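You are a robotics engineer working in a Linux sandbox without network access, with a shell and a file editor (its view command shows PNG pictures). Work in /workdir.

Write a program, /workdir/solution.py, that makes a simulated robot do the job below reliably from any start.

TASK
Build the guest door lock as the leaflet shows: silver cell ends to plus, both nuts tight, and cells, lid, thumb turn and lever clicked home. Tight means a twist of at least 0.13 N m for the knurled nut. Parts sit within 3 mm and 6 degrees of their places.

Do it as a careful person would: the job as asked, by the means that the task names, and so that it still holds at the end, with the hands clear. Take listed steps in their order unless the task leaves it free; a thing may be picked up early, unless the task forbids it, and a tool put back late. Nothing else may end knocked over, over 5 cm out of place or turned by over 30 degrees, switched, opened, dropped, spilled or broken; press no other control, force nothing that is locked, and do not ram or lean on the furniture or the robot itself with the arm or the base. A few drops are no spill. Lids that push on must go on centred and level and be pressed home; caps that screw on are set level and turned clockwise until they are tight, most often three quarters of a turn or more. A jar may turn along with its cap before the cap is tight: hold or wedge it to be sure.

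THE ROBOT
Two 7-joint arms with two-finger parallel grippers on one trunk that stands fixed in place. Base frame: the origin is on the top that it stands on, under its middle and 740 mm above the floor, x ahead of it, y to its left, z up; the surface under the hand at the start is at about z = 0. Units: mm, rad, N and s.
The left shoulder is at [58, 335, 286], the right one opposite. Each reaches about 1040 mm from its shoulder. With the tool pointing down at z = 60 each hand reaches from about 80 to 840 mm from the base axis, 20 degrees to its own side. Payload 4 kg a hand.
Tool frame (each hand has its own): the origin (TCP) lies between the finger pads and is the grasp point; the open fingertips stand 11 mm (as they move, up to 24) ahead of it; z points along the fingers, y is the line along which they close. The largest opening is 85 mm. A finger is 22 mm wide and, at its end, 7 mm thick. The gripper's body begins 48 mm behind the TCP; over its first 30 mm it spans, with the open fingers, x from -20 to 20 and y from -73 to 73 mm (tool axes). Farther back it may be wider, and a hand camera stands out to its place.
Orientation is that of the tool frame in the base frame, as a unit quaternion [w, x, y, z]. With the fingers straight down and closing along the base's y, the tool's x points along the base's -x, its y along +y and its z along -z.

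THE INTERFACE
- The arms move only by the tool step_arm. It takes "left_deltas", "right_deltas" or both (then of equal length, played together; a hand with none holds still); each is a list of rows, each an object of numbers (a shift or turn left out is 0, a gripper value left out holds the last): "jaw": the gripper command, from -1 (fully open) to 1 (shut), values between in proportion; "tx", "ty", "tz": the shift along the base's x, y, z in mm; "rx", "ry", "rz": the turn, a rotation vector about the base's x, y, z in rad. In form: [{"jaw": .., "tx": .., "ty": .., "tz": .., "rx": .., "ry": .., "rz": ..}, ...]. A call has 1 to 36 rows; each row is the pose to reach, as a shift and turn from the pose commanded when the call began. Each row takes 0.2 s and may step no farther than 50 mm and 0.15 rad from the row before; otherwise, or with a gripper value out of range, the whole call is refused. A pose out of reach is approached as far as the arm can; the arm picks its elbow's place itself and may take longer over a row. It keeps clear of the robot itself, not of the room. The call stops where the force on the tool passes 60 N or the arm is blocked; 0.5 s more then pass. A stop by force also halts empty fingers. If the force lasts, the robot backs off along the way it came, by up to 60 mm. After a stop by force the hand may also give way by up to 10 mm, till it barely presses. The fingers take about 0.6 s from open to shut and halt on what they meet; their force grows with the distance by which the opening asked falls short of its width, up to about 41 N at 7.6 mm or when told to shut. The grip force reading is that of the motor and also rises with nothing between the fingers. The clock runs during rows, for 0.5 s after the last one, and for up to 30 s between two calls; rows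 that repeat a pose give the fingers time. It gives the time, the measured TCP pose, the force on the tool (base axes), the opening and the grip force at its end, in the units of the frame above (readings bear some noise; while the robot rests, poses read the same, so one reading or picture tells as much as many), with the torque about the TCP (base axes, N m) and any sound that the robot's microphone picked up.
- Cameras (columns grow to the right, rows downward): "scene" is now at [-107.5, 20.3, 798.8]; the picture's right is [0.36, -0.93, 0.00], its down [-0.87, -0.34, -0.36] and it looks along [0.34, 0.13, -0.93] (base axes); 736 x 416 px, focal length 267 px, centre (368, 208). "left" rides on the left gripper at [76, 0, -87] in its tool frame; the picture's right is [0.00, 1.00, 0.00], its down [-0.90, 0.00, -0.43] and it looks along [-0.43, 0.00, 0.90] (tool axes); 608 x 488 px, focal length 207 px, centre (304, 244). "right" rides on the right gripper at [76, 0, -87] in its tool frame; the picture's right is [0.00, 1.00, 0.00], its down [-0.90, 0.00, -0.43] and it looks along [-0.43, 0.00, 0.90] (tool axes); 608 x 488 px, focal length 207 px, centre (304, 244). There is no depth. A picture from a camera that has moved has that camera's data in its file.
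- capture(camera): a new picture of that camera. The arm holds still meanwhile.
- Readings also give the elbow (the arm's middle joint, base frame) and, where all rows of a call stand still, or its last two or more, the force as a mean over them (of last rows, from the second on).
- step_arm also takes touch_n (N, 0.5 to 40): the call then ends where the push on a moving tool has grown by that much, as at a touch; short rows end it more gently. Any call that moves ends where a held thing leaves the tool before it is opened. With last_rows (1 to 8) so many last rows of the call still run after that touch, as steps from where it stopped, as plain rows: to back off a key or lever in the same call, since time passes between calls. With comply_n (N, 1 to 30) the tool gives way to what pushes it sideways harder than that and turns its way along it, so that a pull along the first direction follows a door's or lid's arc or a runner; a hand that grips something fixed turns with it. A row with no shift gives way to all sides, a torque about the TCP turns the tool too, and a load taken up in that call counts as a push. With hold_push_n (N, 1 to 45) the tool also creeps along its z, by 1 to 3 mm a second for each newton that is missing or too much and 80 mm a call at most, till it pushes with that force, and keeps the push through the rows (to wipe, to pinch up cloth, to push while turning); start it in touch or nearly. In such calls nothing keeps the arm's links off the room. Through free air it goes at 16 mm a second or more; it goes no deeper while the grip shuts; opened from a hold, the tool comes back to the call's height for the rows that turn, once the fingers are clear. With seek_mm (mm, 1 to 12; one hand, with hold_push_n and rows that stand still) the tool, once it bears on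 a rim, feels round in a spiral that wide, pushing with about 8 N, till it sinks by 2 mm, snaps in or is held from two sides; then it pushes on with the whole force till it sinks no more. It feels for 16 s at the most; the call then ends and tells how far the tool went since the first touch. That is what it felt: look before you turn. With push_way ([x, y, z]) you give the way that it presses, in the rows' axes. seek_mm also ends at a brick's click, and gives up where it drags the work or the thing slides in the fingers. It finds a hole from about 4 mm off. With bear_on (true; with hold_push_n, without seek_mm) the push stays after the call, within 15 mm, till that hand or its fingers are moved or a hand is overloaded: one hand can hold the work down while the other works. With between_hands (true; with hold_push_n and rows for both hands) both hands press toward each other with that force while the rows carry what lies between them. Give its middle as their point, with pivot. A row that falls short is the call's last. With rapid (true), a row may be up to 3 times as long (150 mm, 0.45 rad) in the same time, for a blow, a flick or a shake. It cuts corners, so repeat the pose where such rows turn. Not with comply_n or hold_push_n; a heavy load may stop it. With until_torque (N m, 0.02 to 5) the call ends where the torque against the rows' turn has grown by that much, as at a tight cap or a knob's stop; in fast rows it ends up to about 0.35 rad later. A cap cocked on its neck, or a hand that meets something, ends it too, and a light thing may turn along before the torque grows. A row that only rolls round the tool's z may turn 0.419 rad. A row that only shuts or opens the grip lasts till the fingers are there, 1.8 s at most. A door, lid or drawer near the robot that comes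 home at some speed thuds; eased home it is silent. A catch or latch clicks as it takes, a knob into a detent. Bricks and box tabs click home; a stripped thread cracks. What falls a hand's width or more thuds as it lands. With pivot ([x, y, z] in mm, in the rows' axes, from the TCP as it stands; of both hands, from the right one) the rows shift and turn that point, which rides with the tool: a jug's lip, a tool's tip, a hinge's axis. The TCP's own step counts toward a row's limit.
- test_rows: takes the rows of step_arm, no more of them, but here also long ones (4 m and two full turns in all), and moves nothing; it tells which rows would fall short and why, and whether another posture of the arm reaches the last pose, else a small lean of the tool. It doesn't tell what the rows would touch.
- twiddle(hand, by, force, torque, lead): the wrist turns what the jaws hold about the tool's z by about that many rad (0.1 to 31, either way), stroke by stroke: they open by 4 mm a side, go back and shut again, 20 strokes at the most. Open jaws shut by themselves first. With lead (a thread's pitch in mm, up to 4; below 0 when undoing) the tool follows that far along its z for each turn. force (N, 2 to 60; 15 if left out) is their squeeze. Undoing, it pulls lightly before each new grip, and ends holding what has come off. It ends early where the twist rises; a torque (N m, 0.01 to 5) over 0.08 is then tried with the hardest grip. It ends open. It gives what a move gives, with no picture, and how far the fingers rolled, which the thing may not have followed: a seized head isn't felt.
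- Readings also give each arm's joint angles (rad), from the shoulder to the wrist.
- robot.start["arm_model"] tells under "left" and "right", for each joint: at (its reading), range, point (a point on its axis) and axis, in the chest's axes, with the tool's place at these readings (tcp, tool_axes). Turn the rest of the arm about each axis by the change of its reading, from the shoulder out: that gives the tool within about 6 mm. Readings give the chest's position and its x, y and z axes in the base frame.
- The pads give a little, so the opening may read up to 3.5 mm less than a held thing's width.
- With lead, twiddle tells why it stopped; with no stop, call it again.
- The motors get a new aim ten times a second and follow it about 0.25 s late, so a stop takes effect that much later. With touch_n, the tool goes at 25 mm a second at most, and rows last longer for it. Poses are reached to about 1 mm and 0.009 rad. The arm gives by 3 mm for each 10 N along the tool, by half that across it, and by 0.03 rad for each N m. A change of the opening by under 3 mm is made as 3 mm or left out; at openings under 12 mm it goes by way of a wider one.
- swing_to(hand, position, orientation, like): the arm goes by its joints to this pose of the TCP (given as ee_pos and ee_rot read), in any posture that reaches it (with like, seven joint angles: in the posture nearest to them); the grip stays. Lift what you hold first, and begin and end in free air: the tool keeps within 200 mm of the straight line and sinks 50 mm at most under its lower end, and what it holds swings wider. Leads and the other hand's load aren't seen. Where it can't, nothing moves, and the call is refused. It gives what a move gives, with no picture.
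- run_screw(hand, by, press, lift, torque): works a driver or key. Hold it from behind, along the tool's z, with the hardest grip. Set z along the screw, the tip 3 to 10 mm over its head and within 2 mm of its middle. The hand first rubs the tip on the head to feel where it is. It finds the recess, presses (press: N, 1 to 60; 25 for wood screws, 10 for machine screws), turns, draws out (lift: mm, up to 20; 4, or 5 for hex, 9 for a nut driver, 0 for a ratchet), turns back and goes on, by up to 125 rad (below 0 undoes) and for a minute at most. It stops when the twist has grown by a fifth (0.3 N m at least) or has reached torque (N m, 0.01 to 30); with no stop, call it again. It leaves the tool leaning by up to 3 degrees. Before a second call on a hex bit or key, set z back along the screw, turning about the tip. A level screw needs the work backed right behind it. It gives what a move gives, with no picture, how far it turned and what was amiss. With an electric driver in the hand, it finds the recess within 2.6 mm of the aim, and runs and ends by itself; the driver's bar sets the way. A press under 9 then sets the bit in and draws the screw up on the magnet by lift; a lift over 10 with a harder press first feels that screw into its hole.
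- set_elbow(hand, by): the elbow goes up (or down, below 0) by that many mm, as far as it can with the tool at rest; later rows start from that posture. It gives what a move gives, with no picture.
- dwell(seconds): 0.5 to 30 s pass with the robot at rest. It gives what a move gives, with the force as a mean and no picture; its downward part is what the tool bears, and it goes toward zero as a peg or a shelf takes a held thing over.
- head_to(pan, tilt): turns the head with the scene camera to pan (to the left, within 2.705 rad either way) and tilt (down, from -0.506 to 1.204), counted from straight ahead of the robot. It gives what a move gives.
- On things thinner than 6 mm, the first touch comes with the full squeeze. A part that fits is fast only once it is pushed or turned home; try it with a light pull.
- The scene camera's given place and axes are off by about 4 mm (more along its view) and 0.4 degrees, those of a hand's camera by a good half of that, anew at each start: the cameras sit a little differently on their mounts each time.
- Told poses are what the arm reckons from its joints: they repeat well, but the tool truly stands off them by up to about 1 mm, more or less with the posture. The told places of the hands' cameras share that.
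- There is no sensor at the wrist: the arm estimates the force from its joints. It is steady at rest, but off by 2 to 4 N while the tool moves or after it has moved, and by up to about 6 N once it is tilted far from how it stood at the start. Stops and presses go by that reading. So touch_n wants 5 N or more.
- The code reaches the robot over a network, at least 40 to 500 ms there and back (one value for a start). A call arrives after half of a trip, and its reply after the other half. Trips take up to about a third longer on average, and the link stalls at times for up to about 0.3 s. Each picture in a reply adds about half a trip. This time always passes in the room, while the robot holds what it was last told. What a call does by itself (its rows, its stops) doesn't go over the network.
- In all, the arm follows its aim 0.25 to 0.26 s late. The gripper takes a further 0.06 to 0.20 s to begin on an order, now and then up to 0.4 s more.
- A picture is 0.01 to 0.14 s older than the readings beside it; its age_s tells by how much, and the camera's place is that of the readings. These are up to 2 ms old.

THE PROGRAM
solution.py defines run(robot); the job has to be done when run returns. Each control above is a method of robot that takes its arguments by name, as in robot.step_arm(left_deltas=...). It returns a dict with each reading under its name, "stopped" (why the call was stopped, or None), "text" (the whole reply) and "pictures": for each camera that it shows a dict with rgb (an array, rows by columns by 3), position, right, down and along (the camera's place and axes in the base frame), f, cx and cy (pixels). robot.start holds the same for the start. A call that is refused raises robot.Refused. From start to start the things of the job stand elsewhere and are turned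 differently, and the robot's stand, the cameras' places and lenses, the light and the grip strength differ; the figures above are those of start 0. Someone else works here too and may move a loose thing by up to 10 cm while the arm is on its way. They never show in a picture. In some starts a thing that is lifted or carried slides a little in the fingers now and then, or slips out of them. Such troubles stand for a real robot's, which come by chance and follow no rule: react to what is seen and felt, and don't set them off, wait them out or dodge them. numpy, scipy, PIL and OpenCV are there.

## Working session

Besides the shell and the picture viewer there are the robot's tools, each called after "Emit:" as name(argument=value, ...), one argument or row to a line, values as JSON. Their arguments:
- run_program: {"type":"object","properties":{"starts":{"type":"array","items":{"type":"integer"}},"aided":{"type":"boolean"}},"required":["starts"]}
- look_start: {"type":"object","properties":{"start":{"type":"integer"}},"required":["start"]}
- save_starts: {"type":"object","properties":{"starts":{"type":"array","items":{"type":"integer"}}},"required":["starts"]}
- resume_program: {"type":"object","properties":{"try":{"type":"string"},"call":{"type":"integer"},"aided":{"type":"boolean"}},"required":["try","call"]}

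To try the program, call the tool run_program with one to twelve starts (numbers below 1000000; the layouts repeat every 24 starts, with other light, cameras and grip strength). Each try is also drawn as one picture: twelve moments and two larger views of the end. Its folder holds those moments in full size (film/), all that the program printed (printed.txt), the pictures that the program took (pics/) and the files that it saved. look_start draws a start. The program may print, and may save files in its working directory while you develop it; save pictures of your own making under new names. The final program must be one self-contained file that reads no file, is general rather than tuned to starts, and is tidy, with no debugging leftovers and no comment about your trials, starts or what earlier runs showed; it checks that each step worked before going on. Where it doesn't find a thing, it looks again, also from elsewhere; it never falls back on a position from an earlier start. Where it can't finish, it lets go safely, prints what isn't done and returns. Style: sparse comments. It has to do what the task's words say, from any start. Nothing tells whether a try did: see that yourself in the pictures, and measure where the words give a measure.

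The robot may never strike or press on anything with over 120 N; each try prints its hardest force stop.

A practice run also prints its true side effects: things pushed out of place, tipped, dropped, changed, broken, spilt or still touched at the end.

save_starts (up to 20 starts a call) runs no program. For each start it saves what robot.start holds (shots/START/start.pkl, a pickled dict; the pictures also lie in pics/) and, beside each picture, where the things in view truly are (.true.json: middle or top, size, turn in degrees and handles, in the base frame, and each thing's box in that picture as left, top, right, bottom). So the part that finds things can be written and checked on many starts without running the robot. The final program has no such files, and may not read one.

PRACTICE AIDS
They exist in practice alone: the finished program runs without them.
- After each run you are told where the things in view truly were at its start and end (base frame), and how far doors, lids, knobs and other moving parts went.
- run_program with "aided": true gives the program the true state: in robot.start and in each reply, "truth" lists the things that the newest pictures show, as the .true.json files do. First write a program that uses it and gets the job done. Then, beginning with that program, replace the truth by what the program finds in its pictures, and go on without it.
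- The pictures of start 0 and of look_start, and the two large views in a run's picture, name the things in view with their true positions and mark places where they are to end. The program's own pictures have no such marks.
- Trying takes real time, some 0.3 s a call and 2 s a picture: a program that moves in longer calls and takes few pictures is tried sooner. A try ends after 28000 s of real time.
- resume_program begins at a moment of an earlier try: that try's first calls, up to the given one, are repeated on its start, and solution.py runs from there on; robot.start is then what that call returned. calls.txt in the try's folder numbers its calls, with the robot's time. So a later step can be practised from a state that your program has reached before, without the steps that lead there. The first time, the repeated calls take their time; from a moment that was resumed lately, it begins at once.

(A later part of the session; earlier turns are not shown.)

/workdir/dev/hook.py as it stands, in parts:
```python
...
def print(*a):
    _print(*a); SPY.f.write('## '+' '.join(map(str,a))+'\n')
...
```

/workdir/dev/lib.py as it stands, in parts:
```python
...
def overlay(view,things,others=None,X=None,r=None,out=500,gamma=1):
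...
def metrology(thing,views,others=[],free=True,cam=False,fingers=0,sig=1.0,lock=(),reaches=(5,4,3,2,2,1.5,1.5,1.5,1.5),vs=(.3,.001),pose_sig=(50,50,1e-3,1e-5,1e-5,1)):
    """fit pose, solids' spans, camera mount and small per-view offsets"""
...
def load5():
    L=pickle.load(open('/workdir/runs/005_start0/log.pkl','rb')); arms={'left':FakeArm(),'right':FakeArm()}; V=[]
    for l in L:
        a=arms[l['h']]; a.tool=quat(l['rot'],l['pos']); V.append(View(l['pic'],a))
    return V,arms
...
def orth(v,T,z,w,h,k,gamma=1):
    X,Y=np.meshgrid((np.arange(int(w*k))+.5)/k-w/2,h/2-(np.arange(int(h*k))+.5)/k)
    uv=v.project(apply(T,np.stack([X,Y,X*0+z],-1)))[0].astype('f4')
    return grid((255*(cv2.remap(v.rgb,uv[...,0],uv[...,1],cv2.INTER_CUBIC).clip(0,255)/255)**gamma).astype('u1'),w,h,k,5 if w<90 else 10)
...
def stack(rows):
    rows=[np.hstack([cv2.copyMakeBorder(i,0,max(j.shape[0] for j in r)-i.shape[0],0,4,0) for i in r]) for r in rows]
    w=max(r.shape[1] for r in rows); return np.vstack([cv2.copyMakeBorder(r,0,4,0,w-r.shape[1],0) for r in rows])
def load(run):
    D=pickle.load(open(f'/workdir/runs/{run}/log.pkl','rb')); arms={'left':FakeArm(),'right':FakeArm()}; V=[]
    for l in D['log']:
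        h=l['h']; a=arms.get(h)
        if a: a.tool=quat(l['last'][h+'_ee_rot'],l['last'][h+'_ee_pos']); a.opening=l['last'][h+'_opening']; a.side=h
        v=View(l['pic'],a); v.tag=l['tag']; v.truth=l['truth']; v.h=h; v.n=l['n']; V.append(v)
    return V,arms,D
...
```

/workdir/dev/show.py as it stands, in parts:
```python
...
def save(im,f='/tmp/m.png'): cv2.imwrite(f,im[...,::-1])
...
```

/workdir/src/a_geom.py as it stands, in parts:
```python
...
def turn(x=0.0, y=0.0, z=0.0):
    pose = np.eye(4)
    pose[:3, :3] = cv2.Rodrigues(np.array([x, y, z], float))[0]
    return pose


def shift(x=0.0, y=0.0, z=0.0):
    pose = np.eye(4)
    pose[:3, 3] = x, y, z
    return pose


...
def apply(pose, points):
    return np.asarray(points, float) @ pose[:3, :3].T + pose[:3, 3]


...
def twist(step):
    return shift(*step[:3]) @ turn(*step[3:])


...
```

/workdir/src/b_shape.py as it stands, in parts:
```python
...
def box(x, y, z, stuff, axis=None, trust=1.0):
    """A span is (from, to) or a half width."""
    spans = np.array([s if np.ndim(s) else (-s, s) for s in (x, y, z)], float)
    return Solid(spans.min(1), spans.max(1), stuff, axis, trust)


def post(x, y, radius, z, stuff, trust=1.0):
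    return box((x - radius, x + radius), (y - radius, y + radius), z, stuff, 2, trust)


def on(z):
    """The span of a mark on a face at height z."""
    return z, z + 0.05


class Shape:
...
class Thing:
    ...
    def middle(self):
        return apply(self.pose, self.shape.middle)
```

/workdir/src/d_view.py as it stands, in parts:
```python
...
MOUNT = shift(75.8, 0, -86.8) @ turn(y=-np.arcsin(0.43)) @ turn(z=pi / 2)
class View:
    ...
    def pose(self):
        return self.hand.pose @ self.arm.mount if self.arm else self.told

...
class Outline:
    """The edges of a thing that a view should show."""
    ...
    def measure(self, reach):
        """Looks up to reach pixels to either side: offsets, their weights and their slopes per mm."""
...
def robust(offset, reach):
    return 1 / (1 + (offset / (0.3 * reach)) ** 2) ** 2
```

View /tmp/m.png

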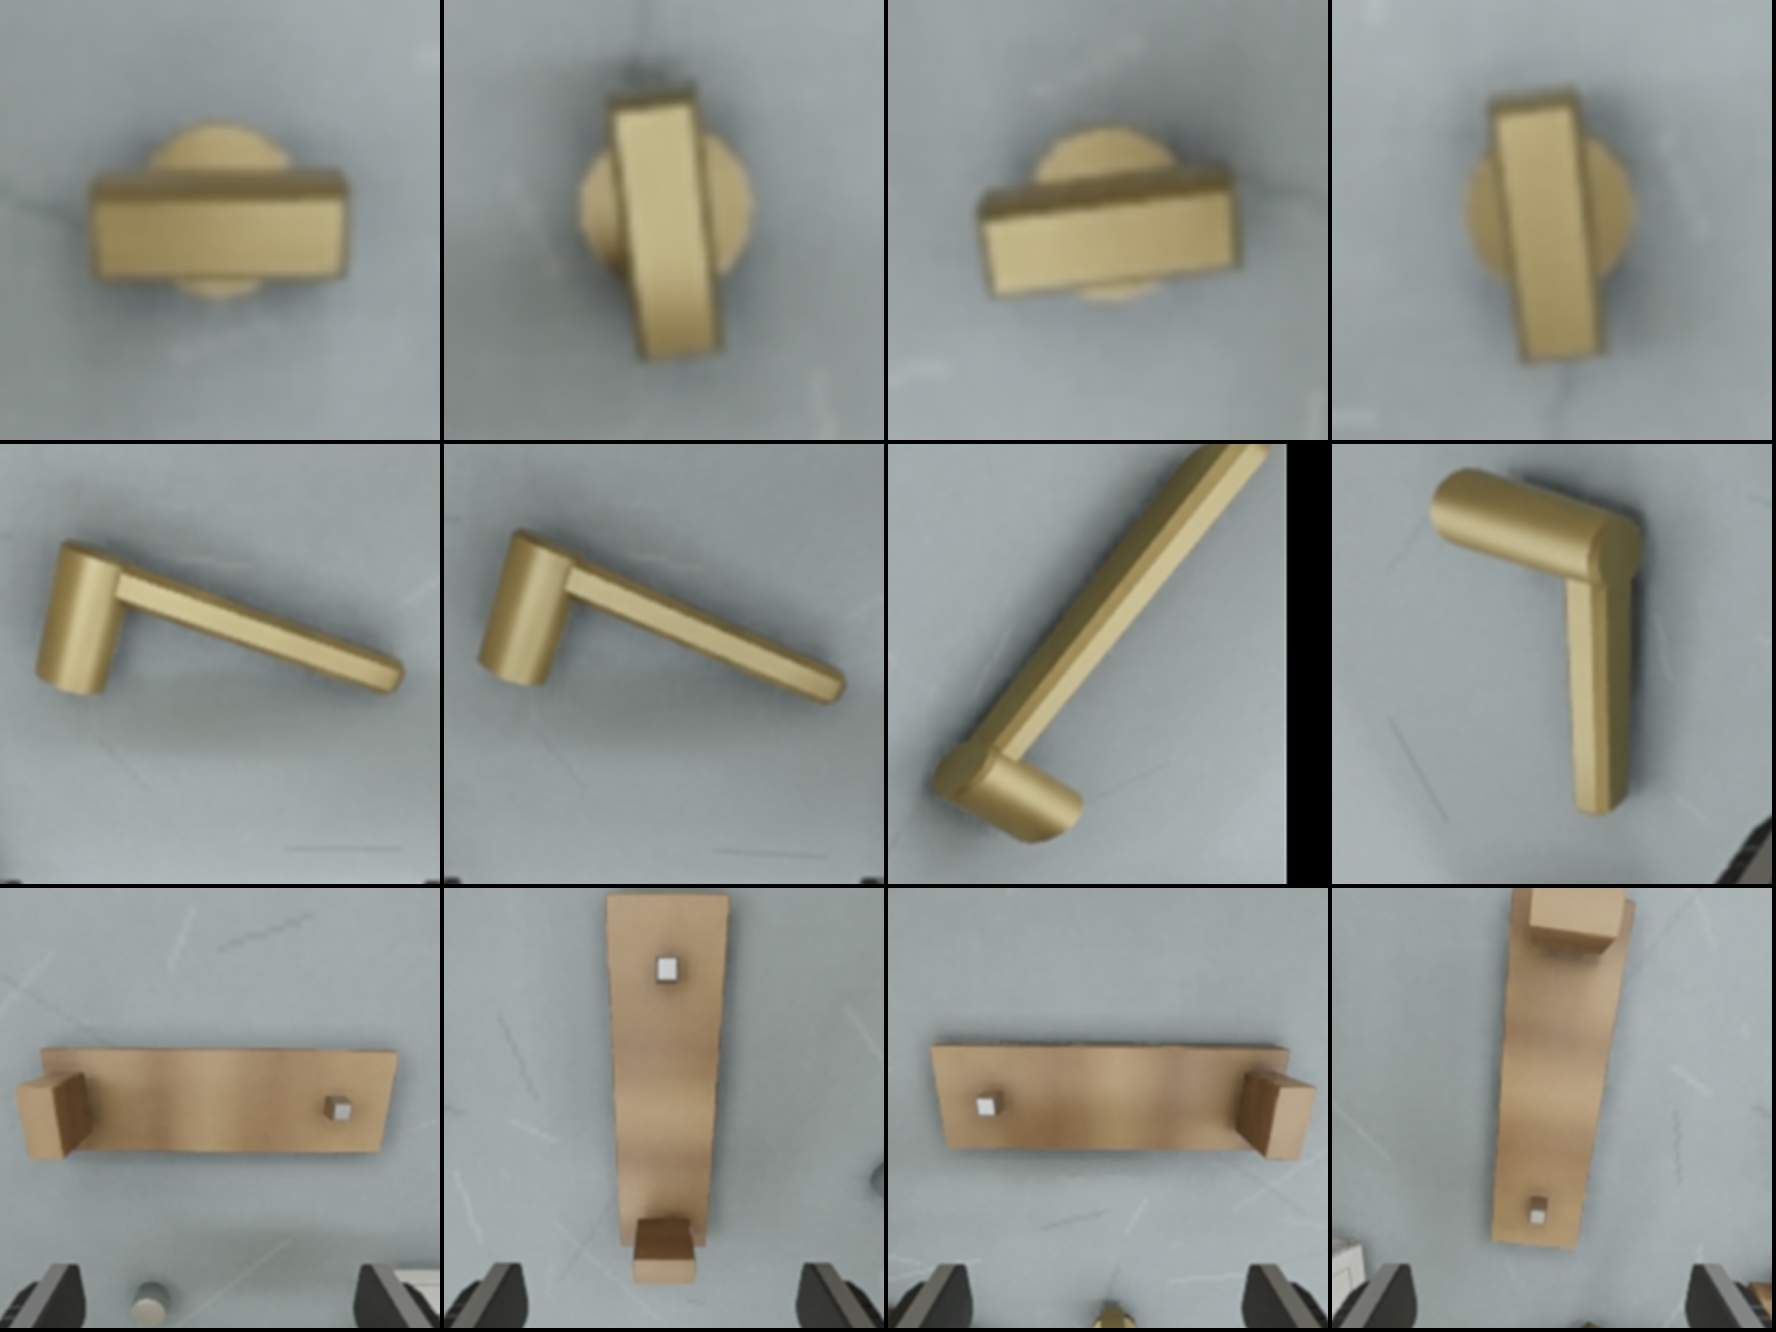

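```bash
cd /workdir; cat > src/c_models.py <<'EOF'

# ---------------------------------------------------------------- the kit
# Each thing's origin lies under its middle. The door's x runs towards the cells, its y towards its label.

STUFFS = ['table', 'door', 'wood', 'brass', 'steel', 'black', 'grey', 'green', 'blue', 'red', 'white']
TOP, PLATE, COVER_TOP = 60.0, 64.0, 90.0
SPINDLE_X, TAILPIECE_X, STUD_XS = -101.3, -57.3, (-140.3, 15.7)
SIGNS = (-1, 1)
SHAPES = {
    'door': Shape([
        box(185, (-60, 70), (20, TOP), 'door'),
        box(151.2, 24, (TOP, PLATE), 'steel'),
        box((91.6, 147.8), (41.5, 58.1), on(TOP), 'white'),
        box((SPINDLE_X - 4.8, SPINDLE_X + 4.8), 4.8, on(PLATE), 'black', trust=0.5),
        box((TAILPIECE_X - 3.6, TAILPIECE_X + 3.6), 3.6, on(PLATE), 'black'),
        *[post(x, y, 3.5, (PLATE, 68), 'brass') for x, y in ((-36.3, 14), (-36.3, -14), (-4.3, 7), (-4.3, -14))],
        *[post(x, y, 1.5, (68, 73), 'brass', 0.5) for x, y in ((-36.3, -14), (-4.3, 7))],
        *[post(x, 0, 3.9, (PLATE, 83.5), 'steel') for x in STUD_XS],
        *[post(x, 0, 2.2, (83.5, 95), 'steel') for x in STUD_XS],
    ]),
    'cassette': Shape([
        box(20, 20, (0, 13), 'grey'),
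        post(0, 0, 13, (13, 14), 'brass'),
        box(5.5, 5.5, on(14), 'black', trust=0.5),
    ]),
    'board': Shape([
        box(22, 21, (0, 1.6), 'green'),
        box(8.2, 9.4, (1.6, 13), 'steel'),
        box((-6, 11), (14.5, 19), (1.6, 5), 'white'),
        *[box((x - 3, x + 3), (y - 2.5, y + 2.5), (1.6, 2.6), 'black', trust=0.5)
          for x, y in ((-17, 10), (-17, 0), (0, -15.5), (15, -8))],
    ]),
    'block': Shape([
        box(75, 20, (0, 26), 'wood'),
    ]),
    'spindle': Shape([box(4, 4, (0, 70), 'steel')]),
    'tailpiece': Shape([box(3, 3, (0, 56), 'brass')]),
    'holder': Shape([
        box((-54, 59), 22, (0, 3), 'black'),
        box((-54, -52), 22, (3, 14), 'black'),
        box((57, 59), 22, (3, 14), 'black'),
        box((-52, 57), (20, 22), (3, 11), 'black'),
        box((-52, 57), (-22, -20), (3, 11), 'black'),
        box((1.5, 3.5), 20, (3, 14), 'black'),
        box((-52, 57), 3, (3, 9), 'black'),
        box((-59, -54), 6, (0, 5), 'red'),
    ]),
    'cell': Shape([
        box((-25, 12), 7, (0, 14), 'blue', 0),
        box((12, 25), 7, (0, 14), 'steel', 0),
    ]),
    'cell rest': Shape([box(66, 20, (0, 6), 'wood')]),
    'cover': Shape([
        box(91.5, 28, (0, 26), 'brass'),
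        post(-77, 0, 3, on(26), 'black'), post(-38, 0, 7, on(26), 'black'),
        post(6, 0, 5.5, on(26), 'black'), post(79, 0, 3, on(26), 'black'),
    ]),
    'nut': Shape([post(0, 0, 9, (0, 14), 'steel')]),
    'lid': Shape([
        box(63, 28, (0, 26), 'grey'),
        box(16.5, 5.5, on(26), 'white'),
    ]),
    'thumb turn': Shape([
        post(0, 0, 12, (0, 6), 'brass'),
        box(17, 6, (6, 20.8), 'brass'),
        box(15.8, 4.8, (20.8, 22), 'brass'),
    ]),
    'lever': Shape([
        post(0, 0, 13, (0, 45), 'brass'),
        box(10, (5, 113), (36, 42), 'brass'),
        box(7, (5, 115), (33, 45), 'brass'),
    ]),
    'lever rest': Shape([
        box(20, 67, (0, 6), 'wood'),
        box(12, (55, 67), (6, 40), 'wood'),
        box(3, (-50, -44), (6, 20), 'steel'),
    ]),
}
EOF
cd dev; ./p <<'EOF'
V,arms=load5()
t=Thing('door',deg(295.3,49.6,-90))
R=[v for v in V[:16] if v.arm is arms['right']]
metrology(t,R,cam=True,free=False,fingers=1,reaches=(8,6,5,4,3,2,2,1.5,1.5))
ims=[]
def go(t,idx,**k):
    vs=[V[i] for i in idx]; metrology(t,vs,sig=2,**k); ims.append([overlay(v,[t],out=330) for v in vs[:4]])
go(Thing('cover',deg(484,9,59)),(16,17,18),lock=[(0,2)])
go(Thing('cassette',deg(413,304,92)),(35,36,37,38),lock=[(0,2)])
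go(Thing('thumb turn',deg(370,-205,7)),(19,20,21,22),lock=[(0,2)])
go(Thing('lid',deg(308,-367,-104)),(29,30,31,32),lock=[(0,2)])
go(Thing('lever rest',deg(495,-200,180)),(23,24,25,26),lock=[(0,2)])
save(stack(ims))
print([v.arm is arms['right'] for v in V])
EOF
```

```text
door pose [295.61  49.69   0.  ] [  0.    0.  -90.2] rms [0.2  0.18 0.19 0.19 0.16 0.22 0.2  0.23 0.29 0.22 0.22 0.25 0.17 0.23 0.26 0.23]
mount [-0.88 -2.09  1.46  1.34 -1.27 -0.95]
cover pose [483.9    9.08   0.  ] [-0.   -0.   58.65] rms [0.13 0.1  0.09]
  brass  c [-0.02  0.01] half [91.38 28.08] z [ 0.   26.17]
  black  c [-76.3   -0.02] half [2.59 2.59] z [26.17 26.22]
  black  c [-38.4    0.03] half [6.81 6.81] z [26.17 26.22]
  black  c [ 5.44 -0.01] half [5.43 5.43] z [26.17 26.22]
  black  c [79.28 -0.  ] half [2.88 2.88] z [26.17 26.22]
cassette pose [413.3 304.9   0. ] [-0.    0.   92.44] rms [0.13 0.12 0.14 0.14]
  grey   c [-0.03 -0.  ] half [19.85 19.88] z [-0.   12.36]
  brass  c [-0.    0.01] half [12.83 12.83] z [12.36 14.96]
  black  c [ 0.03 -0.01] half [5.8  5.79] z [14.96 15.01]
thumb turn pose [ 370.14 -205.37   -0.  ] [0.   0.   7.11] rms [0.18 0.16 0.17 0.16]
  brass  c [-0.05  0.02] half [11.71 11.71] z [0.   5.96]
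  brass  c [ 0.05 -0.02] half [17.01  6.12] z [ 5.96 20.72]
  brass  c [0. 0.] half [15.8  4.8] z [20.72 22.  ]
lid pose [ 307.81 -367.71    0.  ] [  -0.     -0.   -104.54] rms [0.18 0.11 0.15 0.15]
  grey   c [-0.13  0.  ] half [62.44 27.67] z [ 0.   26.19]
  white  c [ 0.13 -0.  ] half [16.72  5.37] z [26.19 26.25]
lever rest pose [ 495.41 -200.03    0.  ] [ -0.     0.   179.74] rms [0.17 0.18 0.18 0.18]
  wood   c [-0.    0.47] half [19.56 66.23] z [-0.    8.63]
  wood   c [ 0.18 59.81] half [11.72  6.36] z [ 8.63 40.61]
  steel  c [ -0.17 -46.27] half [2.67 3.27] z [ 8.63 20.32]
[True, True, True, True, True, True, True, True, True, True, True, True, True, True, True, True, True, True, True, True, True, True, True, True, True, True, True, True, True, True, True, True, True, True, True, False, False, False, False, False, False, False, False, False, False, False, False, False, False, False, False, False, False, False, False, False, False]
```

View /tmp/m.png

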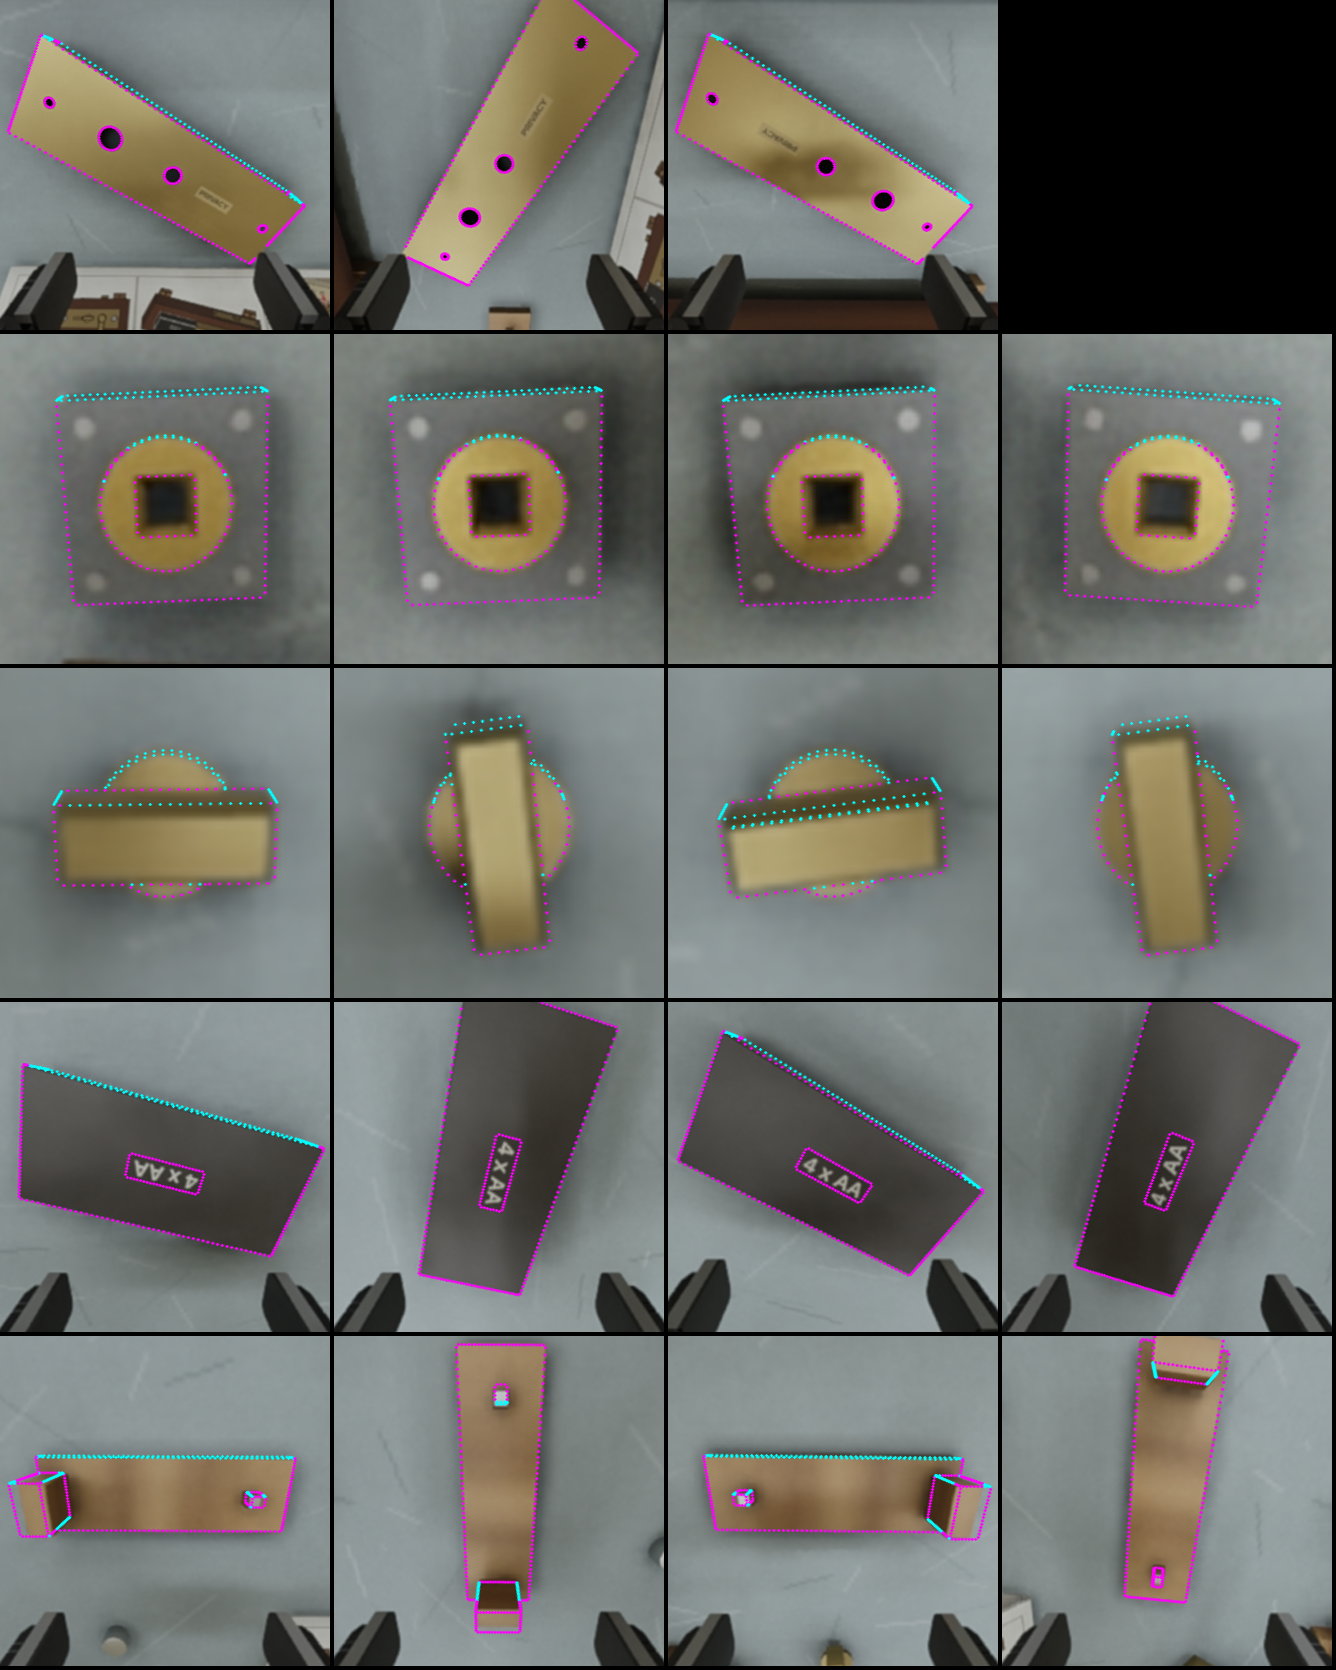

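```bash
cd /workdir/dev; ./p <<'EOF'
V,arms,D=load('007_start10')
t=Thing('door',deg(293.3,-350.2,-90.3))
metrology(t,V[4:8]+[V[0],V[23]],cam=True,free=False,fingers=1,reaches=(8,6,5,4,3,2,2,1.5,1.5))
ims=[]
def go(t,idx,**k):
    vs=[V[i] for i in idx]; metrology(t,vs,sig=2,**k); ims.append([overlay(v,[t],out=330,gamma=.7) for v in vs[:4]])
go(Thing('board',deg(488,-329,44)),(17,18,19,20),lock=[(0,2)])
go(Thing('holder',deg(347,-31,24)),(13,14,15,16),lock=[(0,2)])
go(Thing('nut',deg(422,-498,0)),(21,22,23,24),lock=[(0,2)])
V,arms=load5()
arms['right'].mount=MOUNT@twist([-0.88,-2.09,1.46,1.34e-3,-1.27e-3,-0.95e-3])
t=Thing('cassette',deg(413,304,92)); metrology(t,V[35:39],cam=True,free=False,fingers=1)
go(Thing('cell',deg(381,404,-149)),(46,47,48,49),lock=[(0,2),(1,2)])
best=None
for s in (1,-1):
  for y in (-108,72):
    t=Thing('lever',deg(115,-152,y,12)@turn(y=s*pi/2)@shift(0,-51,-23)); print(s,y,apply(t.pose,[[0,0,0],[0,0,45],[0,115,40]]).ravel())
    best=(best or [])+[overlay(V[33],[t],out=330)]
ims.append(best)
save(stack(ims))
EOF
```

```text
door pose [ 294.09 -350.05   -0.  ] [  0.     0.   -90.36] rms [0.22 0.25 0.27 0.18 0.22 0.23]
mount [-0.91 -0.71  5.23 -0.12 -1.29  3.94]
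board pose [ 487.42 -329.09   -0.  ] [-0.    0.   43.65] rms [0.12 0.17 0.15 0.15]
  green  c [-0.1   0.11] half [22.07 21.03] z [0.   1.22]
  steel  c [0.   0.04] half [8.85 9.72] z [ 1.22 12.42]
  white  c [ 2.79 16.61] half [8.77 2.2 ] z [1.22 4.82]
  black  c [-17.02  10.11] half [3.06 2.59] z [1.22 2.38]
  black  c [-17.03   0.14] half [3.08 2.68] z [1.22 2.38]
  black  c [ -0.09 -15.98] half [2.98 2.45] z [1.22 2.38]
  black  c [14.95 -7.79] half [3.01 2.58] z [1.22 2.38]
holder pose [346.85 -30.9   -0.  ] [-0.    0.   23.67] rms [0.14 0.16 0.15 0.2 ]
  black  c [ 2.5  -0.12] half [56.5  21.84] z [0.   2.42]
  black  c [-52.54  -0.13] half [ 0.72 22.16] z [ 2.42 13.41]
  black  c [57.56  0.01] half [ 0.82 22.25] z [ 2.42 13.41]
  black  c [ 2.29 20.83] half [54.29  1.02] z [ 2.42 11.36]
  black  c [  2.85 -20.8 ] half [53.85  0.99] z [ 2.42 11.36]
  black  c [2.58 0.26] half [ 1.04 19.47] z [ 2.42 13.41]
  black  c [1.91 0.  ] half [53.36  2.97] z [ 2.42 10.25]
  red    c [-56.15  -0.05] half [2.15 6.01] z [0.   6.64]
nut pose [ 421.64 -497.24   -0.  ] [-0.  0. -0.] rms [0.26 0.26 0.2  0.28]
  steel  c [-0.  0.] half [8.66 8.66] z [ 0.   12.37]
cassette pose [413.3 304.9  -0. ] [-0.    0.   92.78] rms [0.19 0.15 0.17 0.15]
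mount [-0.93  1.34  0.38 10.89 -0.56 -1.92]
cell pose [381.32 406.89  -0.  ] [   0.      0.   -147.82] rms [0.12]
  blue   c [-6.4   0.55] half [18.6   6.64] z [ 0.   13.27]
  steel  c [18.39 -0.55] half [6.33 6.64] z [-0.   13.27]
1 -108 [  73.6  -114.37   12.     59.7  -157.16   12.    170.61 -187.95   12.  ]
1 72 [ 156.4  -189.63   12.    170.3  -146.84   12.     59.39 -116.05   12.  ]
-1 -108 [  59.39 -158.11   12.     73.29 -115.32   12.    181.12 -155.61   12.  ]
-1 72 [ 170.61 -145.89   12.    156.71 -188.68   12.     48.88 -148.39   12.  ]
```

View /tmp/m.png

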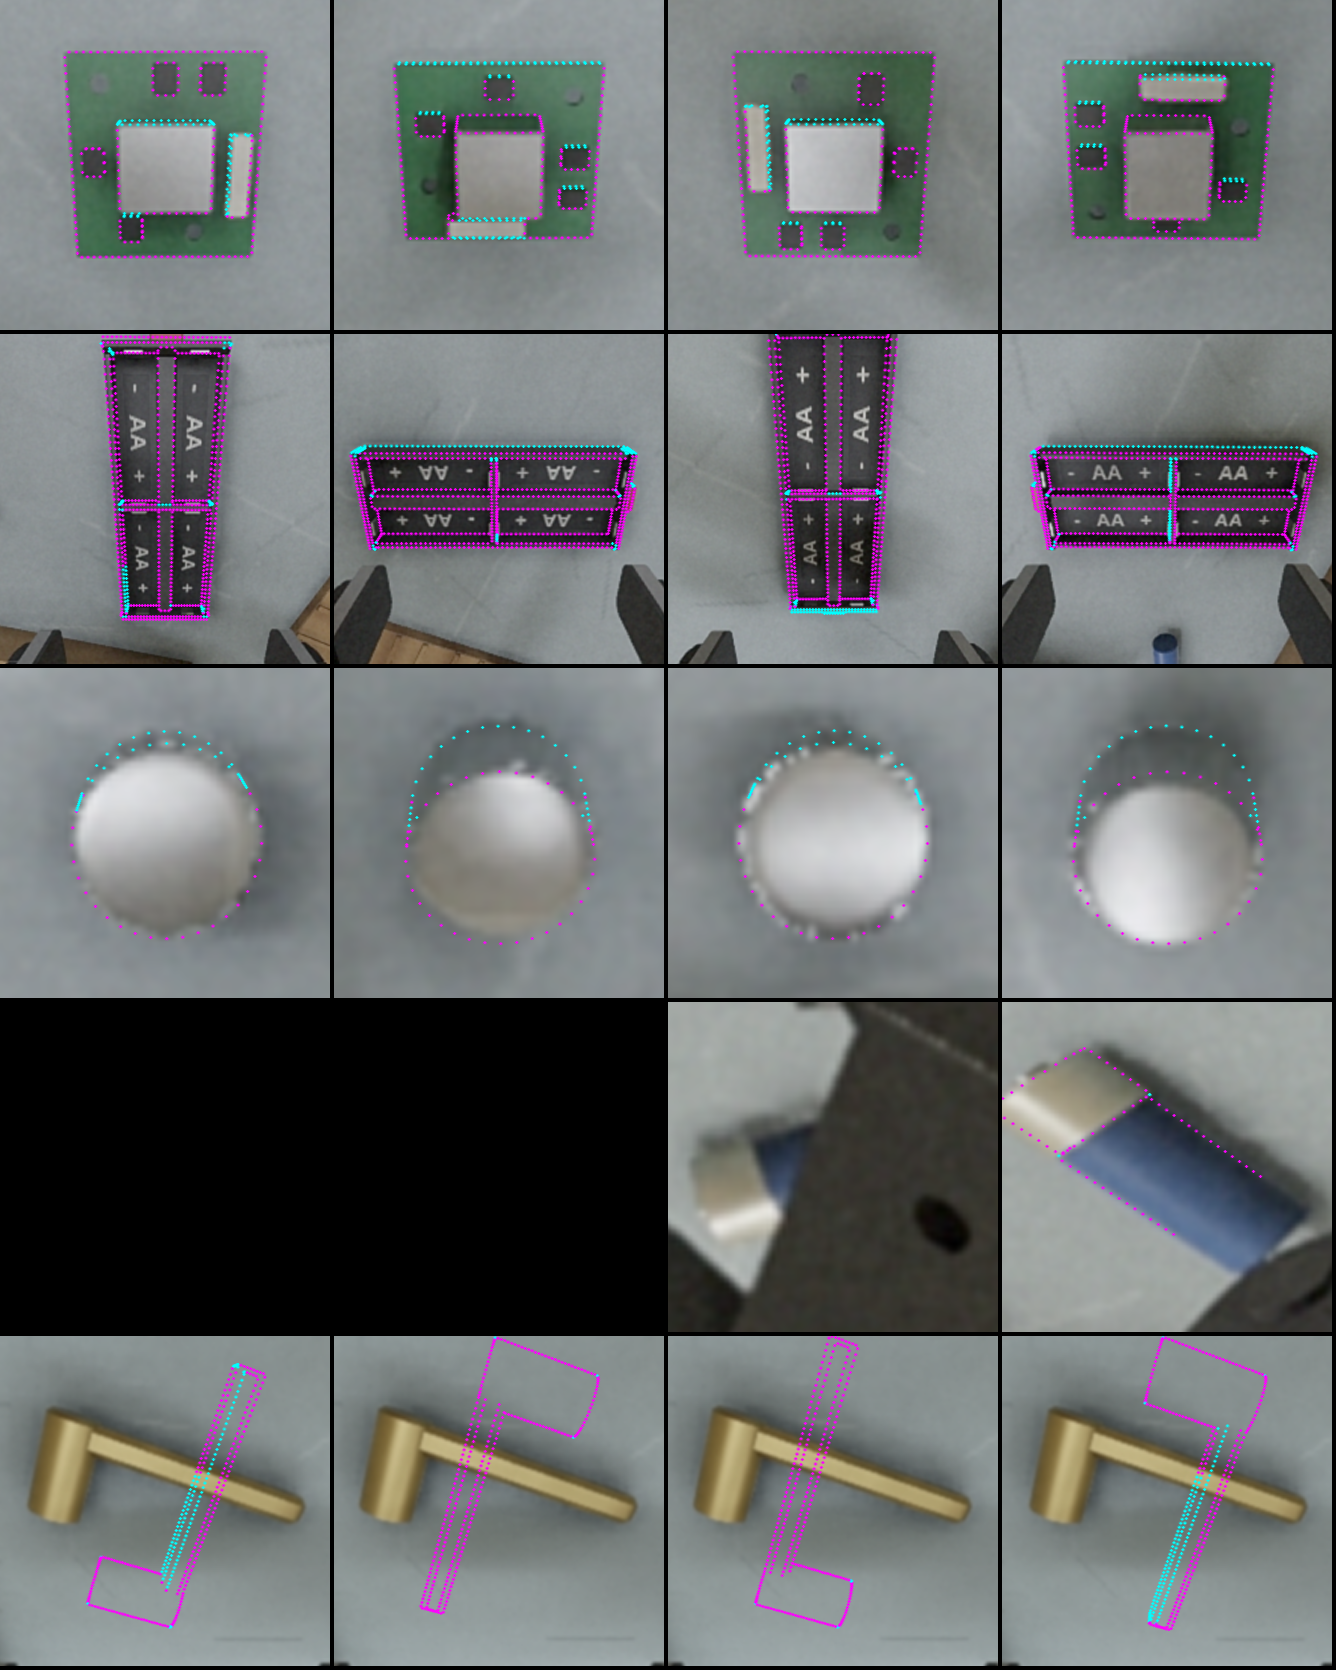

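```bash
cd /workdir/dev; ./p <<'EOF'
V,arms=load5()
arms['right'].mount=MOUNT@twist([-0.88,-2.09,1.46,1.34e-3,-1.27e-3,-0.95e-3])
best=[]
for s in (1,-1):
  for y in (-18,162):
    t=Thing('lever',deg(115,-152,y,12)@turn(y=s*pi/2)@shift(0,-51,-23))
    sc=0
    o=Outline(t,V[33],[]); X,off,cl,g=o.measure(4); sc=(cl*robust(off,4)*o.weight).sum()
    best.append((sc,s,y,t))
sc,s,y,t=max(best,key=lambda b:b[0]); print(s,y)
vs=[V[i] for i in (33,34,12,14)]
metrology(t,vs,sig=2,pose_sig=(5,5,5,.05,.05,.05))
print(apply(t.pose,[[0,0,0],[0,0,45],[0,115,40]]))
ims=[[overlay(v,[t],out=440) for v in vs]]
d=Thing('door',deg(295.61,49.69,-90.2))
for i in range(16): print(i,apply(inv(d.pose),V[i].pose[:3,3]),end='; ')
ims.append([orth(V[i],d.pose@shift(-90,0,0),64,140,70,6.3) for i in (1,5)])
ims.append([orth(V[i],d.pose@shift(90,0,0),64,140,70,6.3) for i in (3,7)])
save(stack(ims))
EOF
```

```text
-1 162
lever pose [109.44 -95.94  10.92] [117.35 -21.89 118.21] rms [0.13 0.14 0.11 0.19]
  brass  c [0.72 0.34] half [12.67 12.67] z [ 0.51 44.91]
  brass  c [-0.2  58.51] half [ 9.8  53.51] z [35.42 42.9 ]
  brass  c [-0.6  60.11] half [ 6.05 55.08] z [32.41 44.91]
[[ 109.44  -95.94   10.92]
 [ 151.97 -110.63   10.97]
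 [ 109.72 -217.63    6.81]]
0 [ 51.41 -47.59 285.48]; 1 [ 12.57 -11.31 284.89]; 2 [ 47.58  26.78 284.33]; 3 [ 86.09  -5.87 284.8 ]; 4 [-18.37 -15.84 199.8 ]; 5 [-51.38  10.97 199.28]; 6 [-81.87 -22.31 200.19]; 7 [-49.58 -52.54 199.28]; 8 [ 50.41 -42.7  199.98]; 9 [ 18.33 -11.47 199.41]; 10 [ 49.28  21.39 199.33]; 11 [ 81.35  -5.8  200.31]; 12 [182.83   5.17 199.55]; 13 [149.16  31.43 199.59]; 14 [118.11  -1.03 199.37]; 15 [150.27 -32.21 199.73]; 
```

View /tmp/m.png

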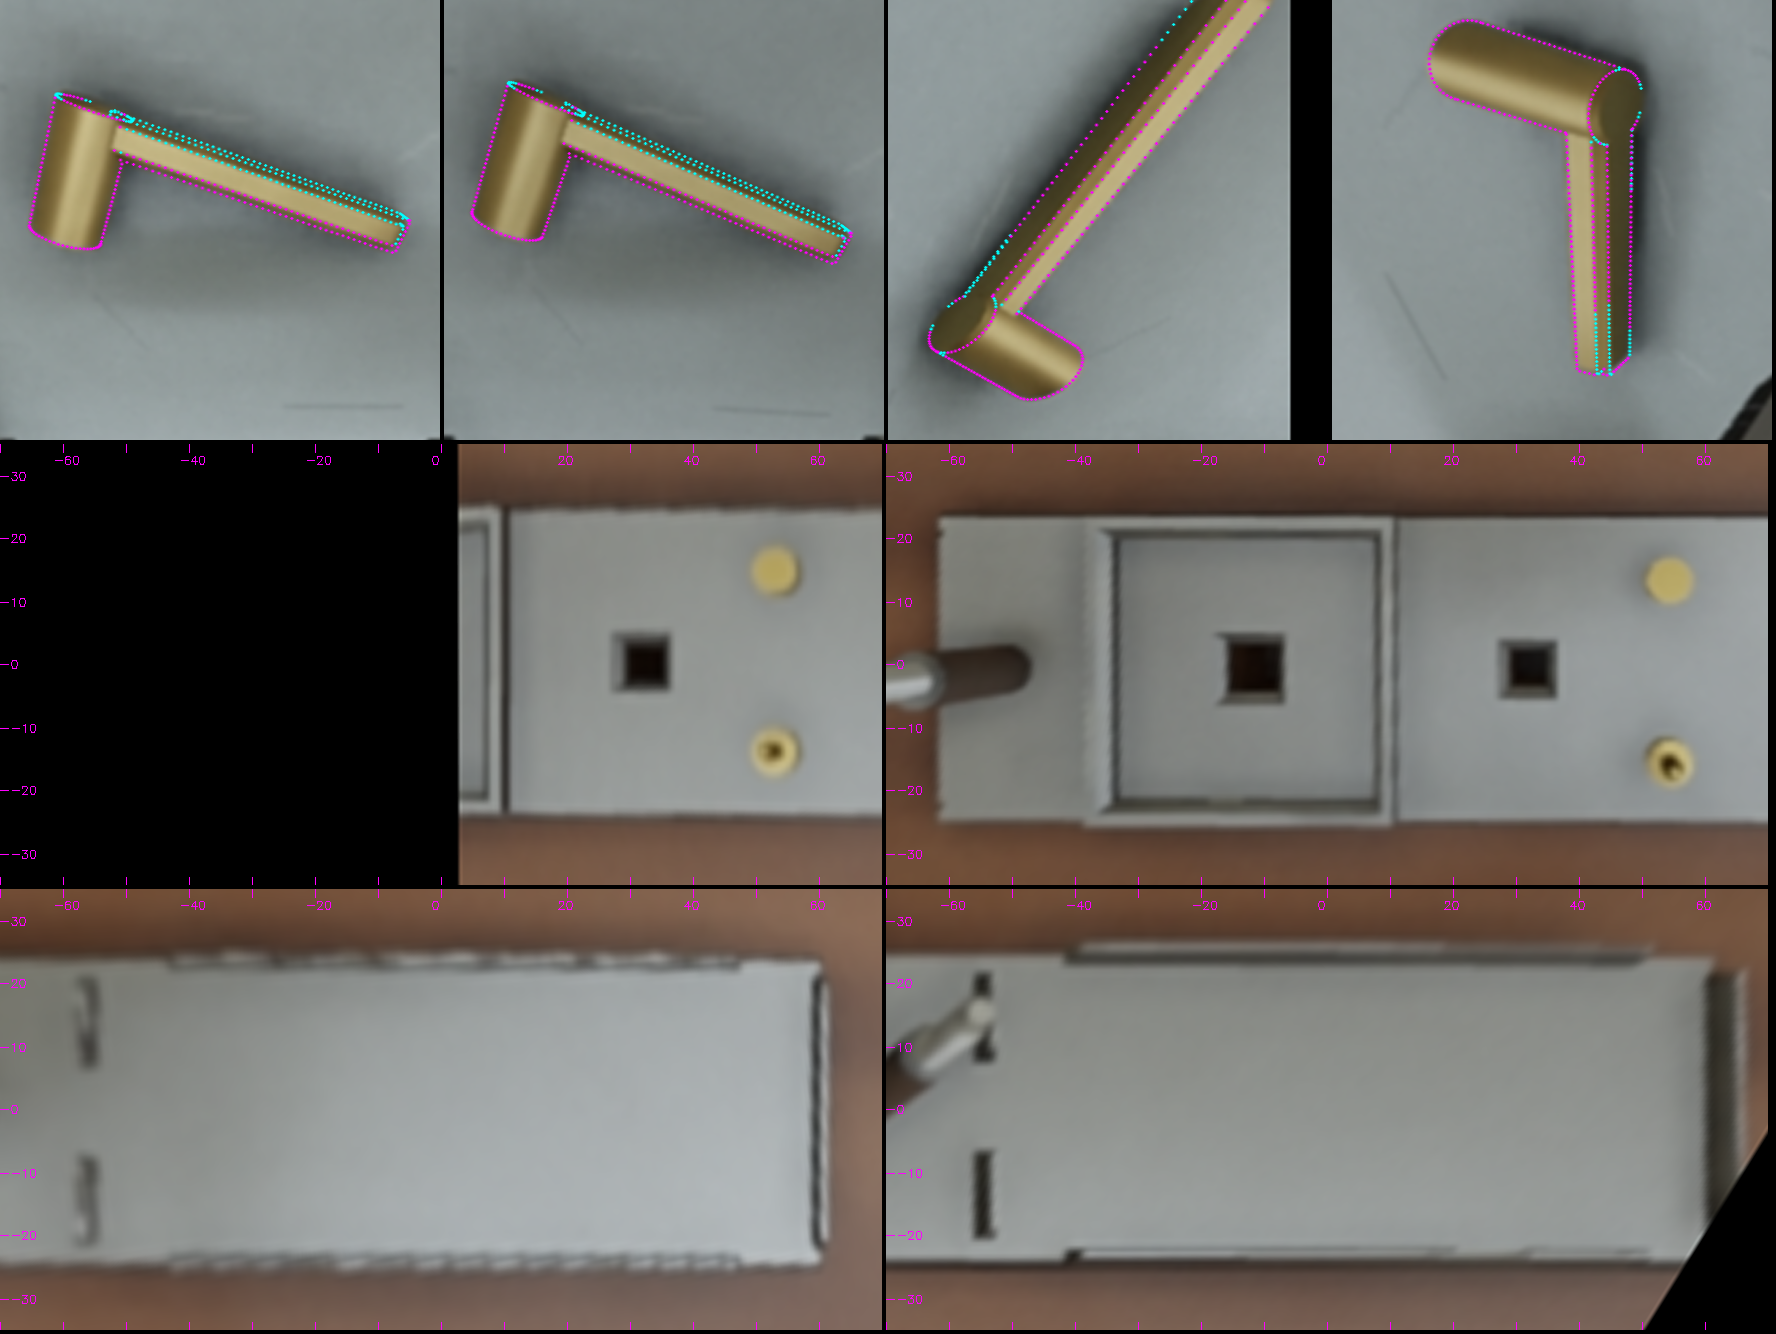

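```bash
cd /workdir/dev; ./p <<'EOF'
V,arms=load5()
arms['right'].mount=MOUNT@twist([-0.88,-2.09,1.46,1.34e-3,-1.27e-3,-0.95e-3])
S=SPINDLE_X
extra=[box((S-24,S-22),24,(64,68),'grey'),box((S+22,S+24),24,(64,68),'grey'),box((S-22,S+22),(22,24),(64,68),'grey'),box((S-22,S+22),(-24,-22),(64,68),'grey'),
 box((34,35.5),(7,21),(64,67),'grey'),box((34,35.5),(-21,-7),(64,67),'grey'),box((48,138),(22.7,24),(64,68.1),'grey'),box((48,138),(-24,-22.7),(64,68.1),'grey'),box((149.7,151),21,(64,68.1),'grey')]
d=Thing('door',deg(295.61,49.69,-90.2),Shape(SHAPES['door'].solids+extra))
metrology(d,V[4:16],sig=1.5,lock=[(0,5)],reaches=(2,2,2,2,1.5,1.5,1.2,1.2,1.2))
ims=[[overlay(V[i],[d],X=apply(d.pose,[x,0,66]),r=45,out=440) for i,x in ((4,-100),(6,-100),(9,-100),(7,-20))],
[overlay(V[i],[d],X=apply(d.pose,[x,0,66]),r=30,out=440) for i,x in ((12,40),(6,40),(9,140),(13,140))],
[overlay(V[i],[],X=apply(d.pose,[x,0,74]),r=30,out=440) for i,x in ((12,15),(6,15),(12,-30),(4,-140))]]
save(stack(ims))
EOF
```

```text
door pose [295.6   49.86   0.  ] [  0.    -0.   -90.28] rms [0.14 0.14 0.16 0.14 0.16 0.15 0.15 0.15 0.2  0.17 0.21 0.15]
  door   c [-0.34  5.03] half [185.6   65.12] z [20. 60.]
  steel  c [-0.05  0.05] half [151.73  23.98] z [60.   63.96]
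  white  c [120.21  50.29] half [28.38  8.22] z [60.   60.05]
  black  c [-101.57   -0.77] half [4.48 4.85] z [63.96 64.01]
  black  c [-57.08  -0.28] half [3.16 3.06] z [63.96 64.01]
  brass  c [-36.49  14.09] half [3.41 3.41] z [63.96 67.75]
  brass  c [-36.43 -14.04] half [3.41 3.41] z [63.96 67.75]
  brass  c [-4.31  7.09] half [3.41 3.41] z [63.96 67.75]
  brass  c [ -4.33 -14.02] half [3.43 3.43] z [63.96 67.75]
  brass  c [-36.54 -14.  ] half [1.5 1.5] z [67.75 72.45]
  brass  c [-4.22  7.06] half [1.46 1.46] z [67.75 72.45]
  steel  c [-140.85    0.03] half [3.87 3.87] z [63.96 83.01]
  steel  c [15.81  0.03] half [3.83 3.83] z [63.96 83.01]
  steel  c [-140.86    0.18] half [2.39 2.39] z [83.01 95.09]
  steel  c [15.76  0.15] half [2.35 2.35] z [83.01 95.09]
  grey   c [-124.     -0.12] half [ 0.9  23.93] z [63.96 67.75]
  grey   c [-78.27  -0.04] half [ 0.85 23.93] z [63.96 67.75]
  grey   c [-100.95   22.85] half [21.76  0.98] z [63.96 67.75]
  grey   c [-101.38  -22.87] half [21.79  1.01] z [63.96 67.75]
  grey   c [34.74 14.  ] half [1.1  6.94] z [63.96 66.96]
  grey   c [ 34.74 -14.03] half [1.09 6.76] z [63.96 66.96]
  grey   c [93.31 23.5 ] half [45.23  0.86] z [63.96 67.4 ]
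  grey   c [ 93.14 -23.48] half [45.07  0.81] z [63.96 67.4 ]
  grey   c [150.71   0.09] half [ 0.79 21.17] z [63.96 67.4 ]
```

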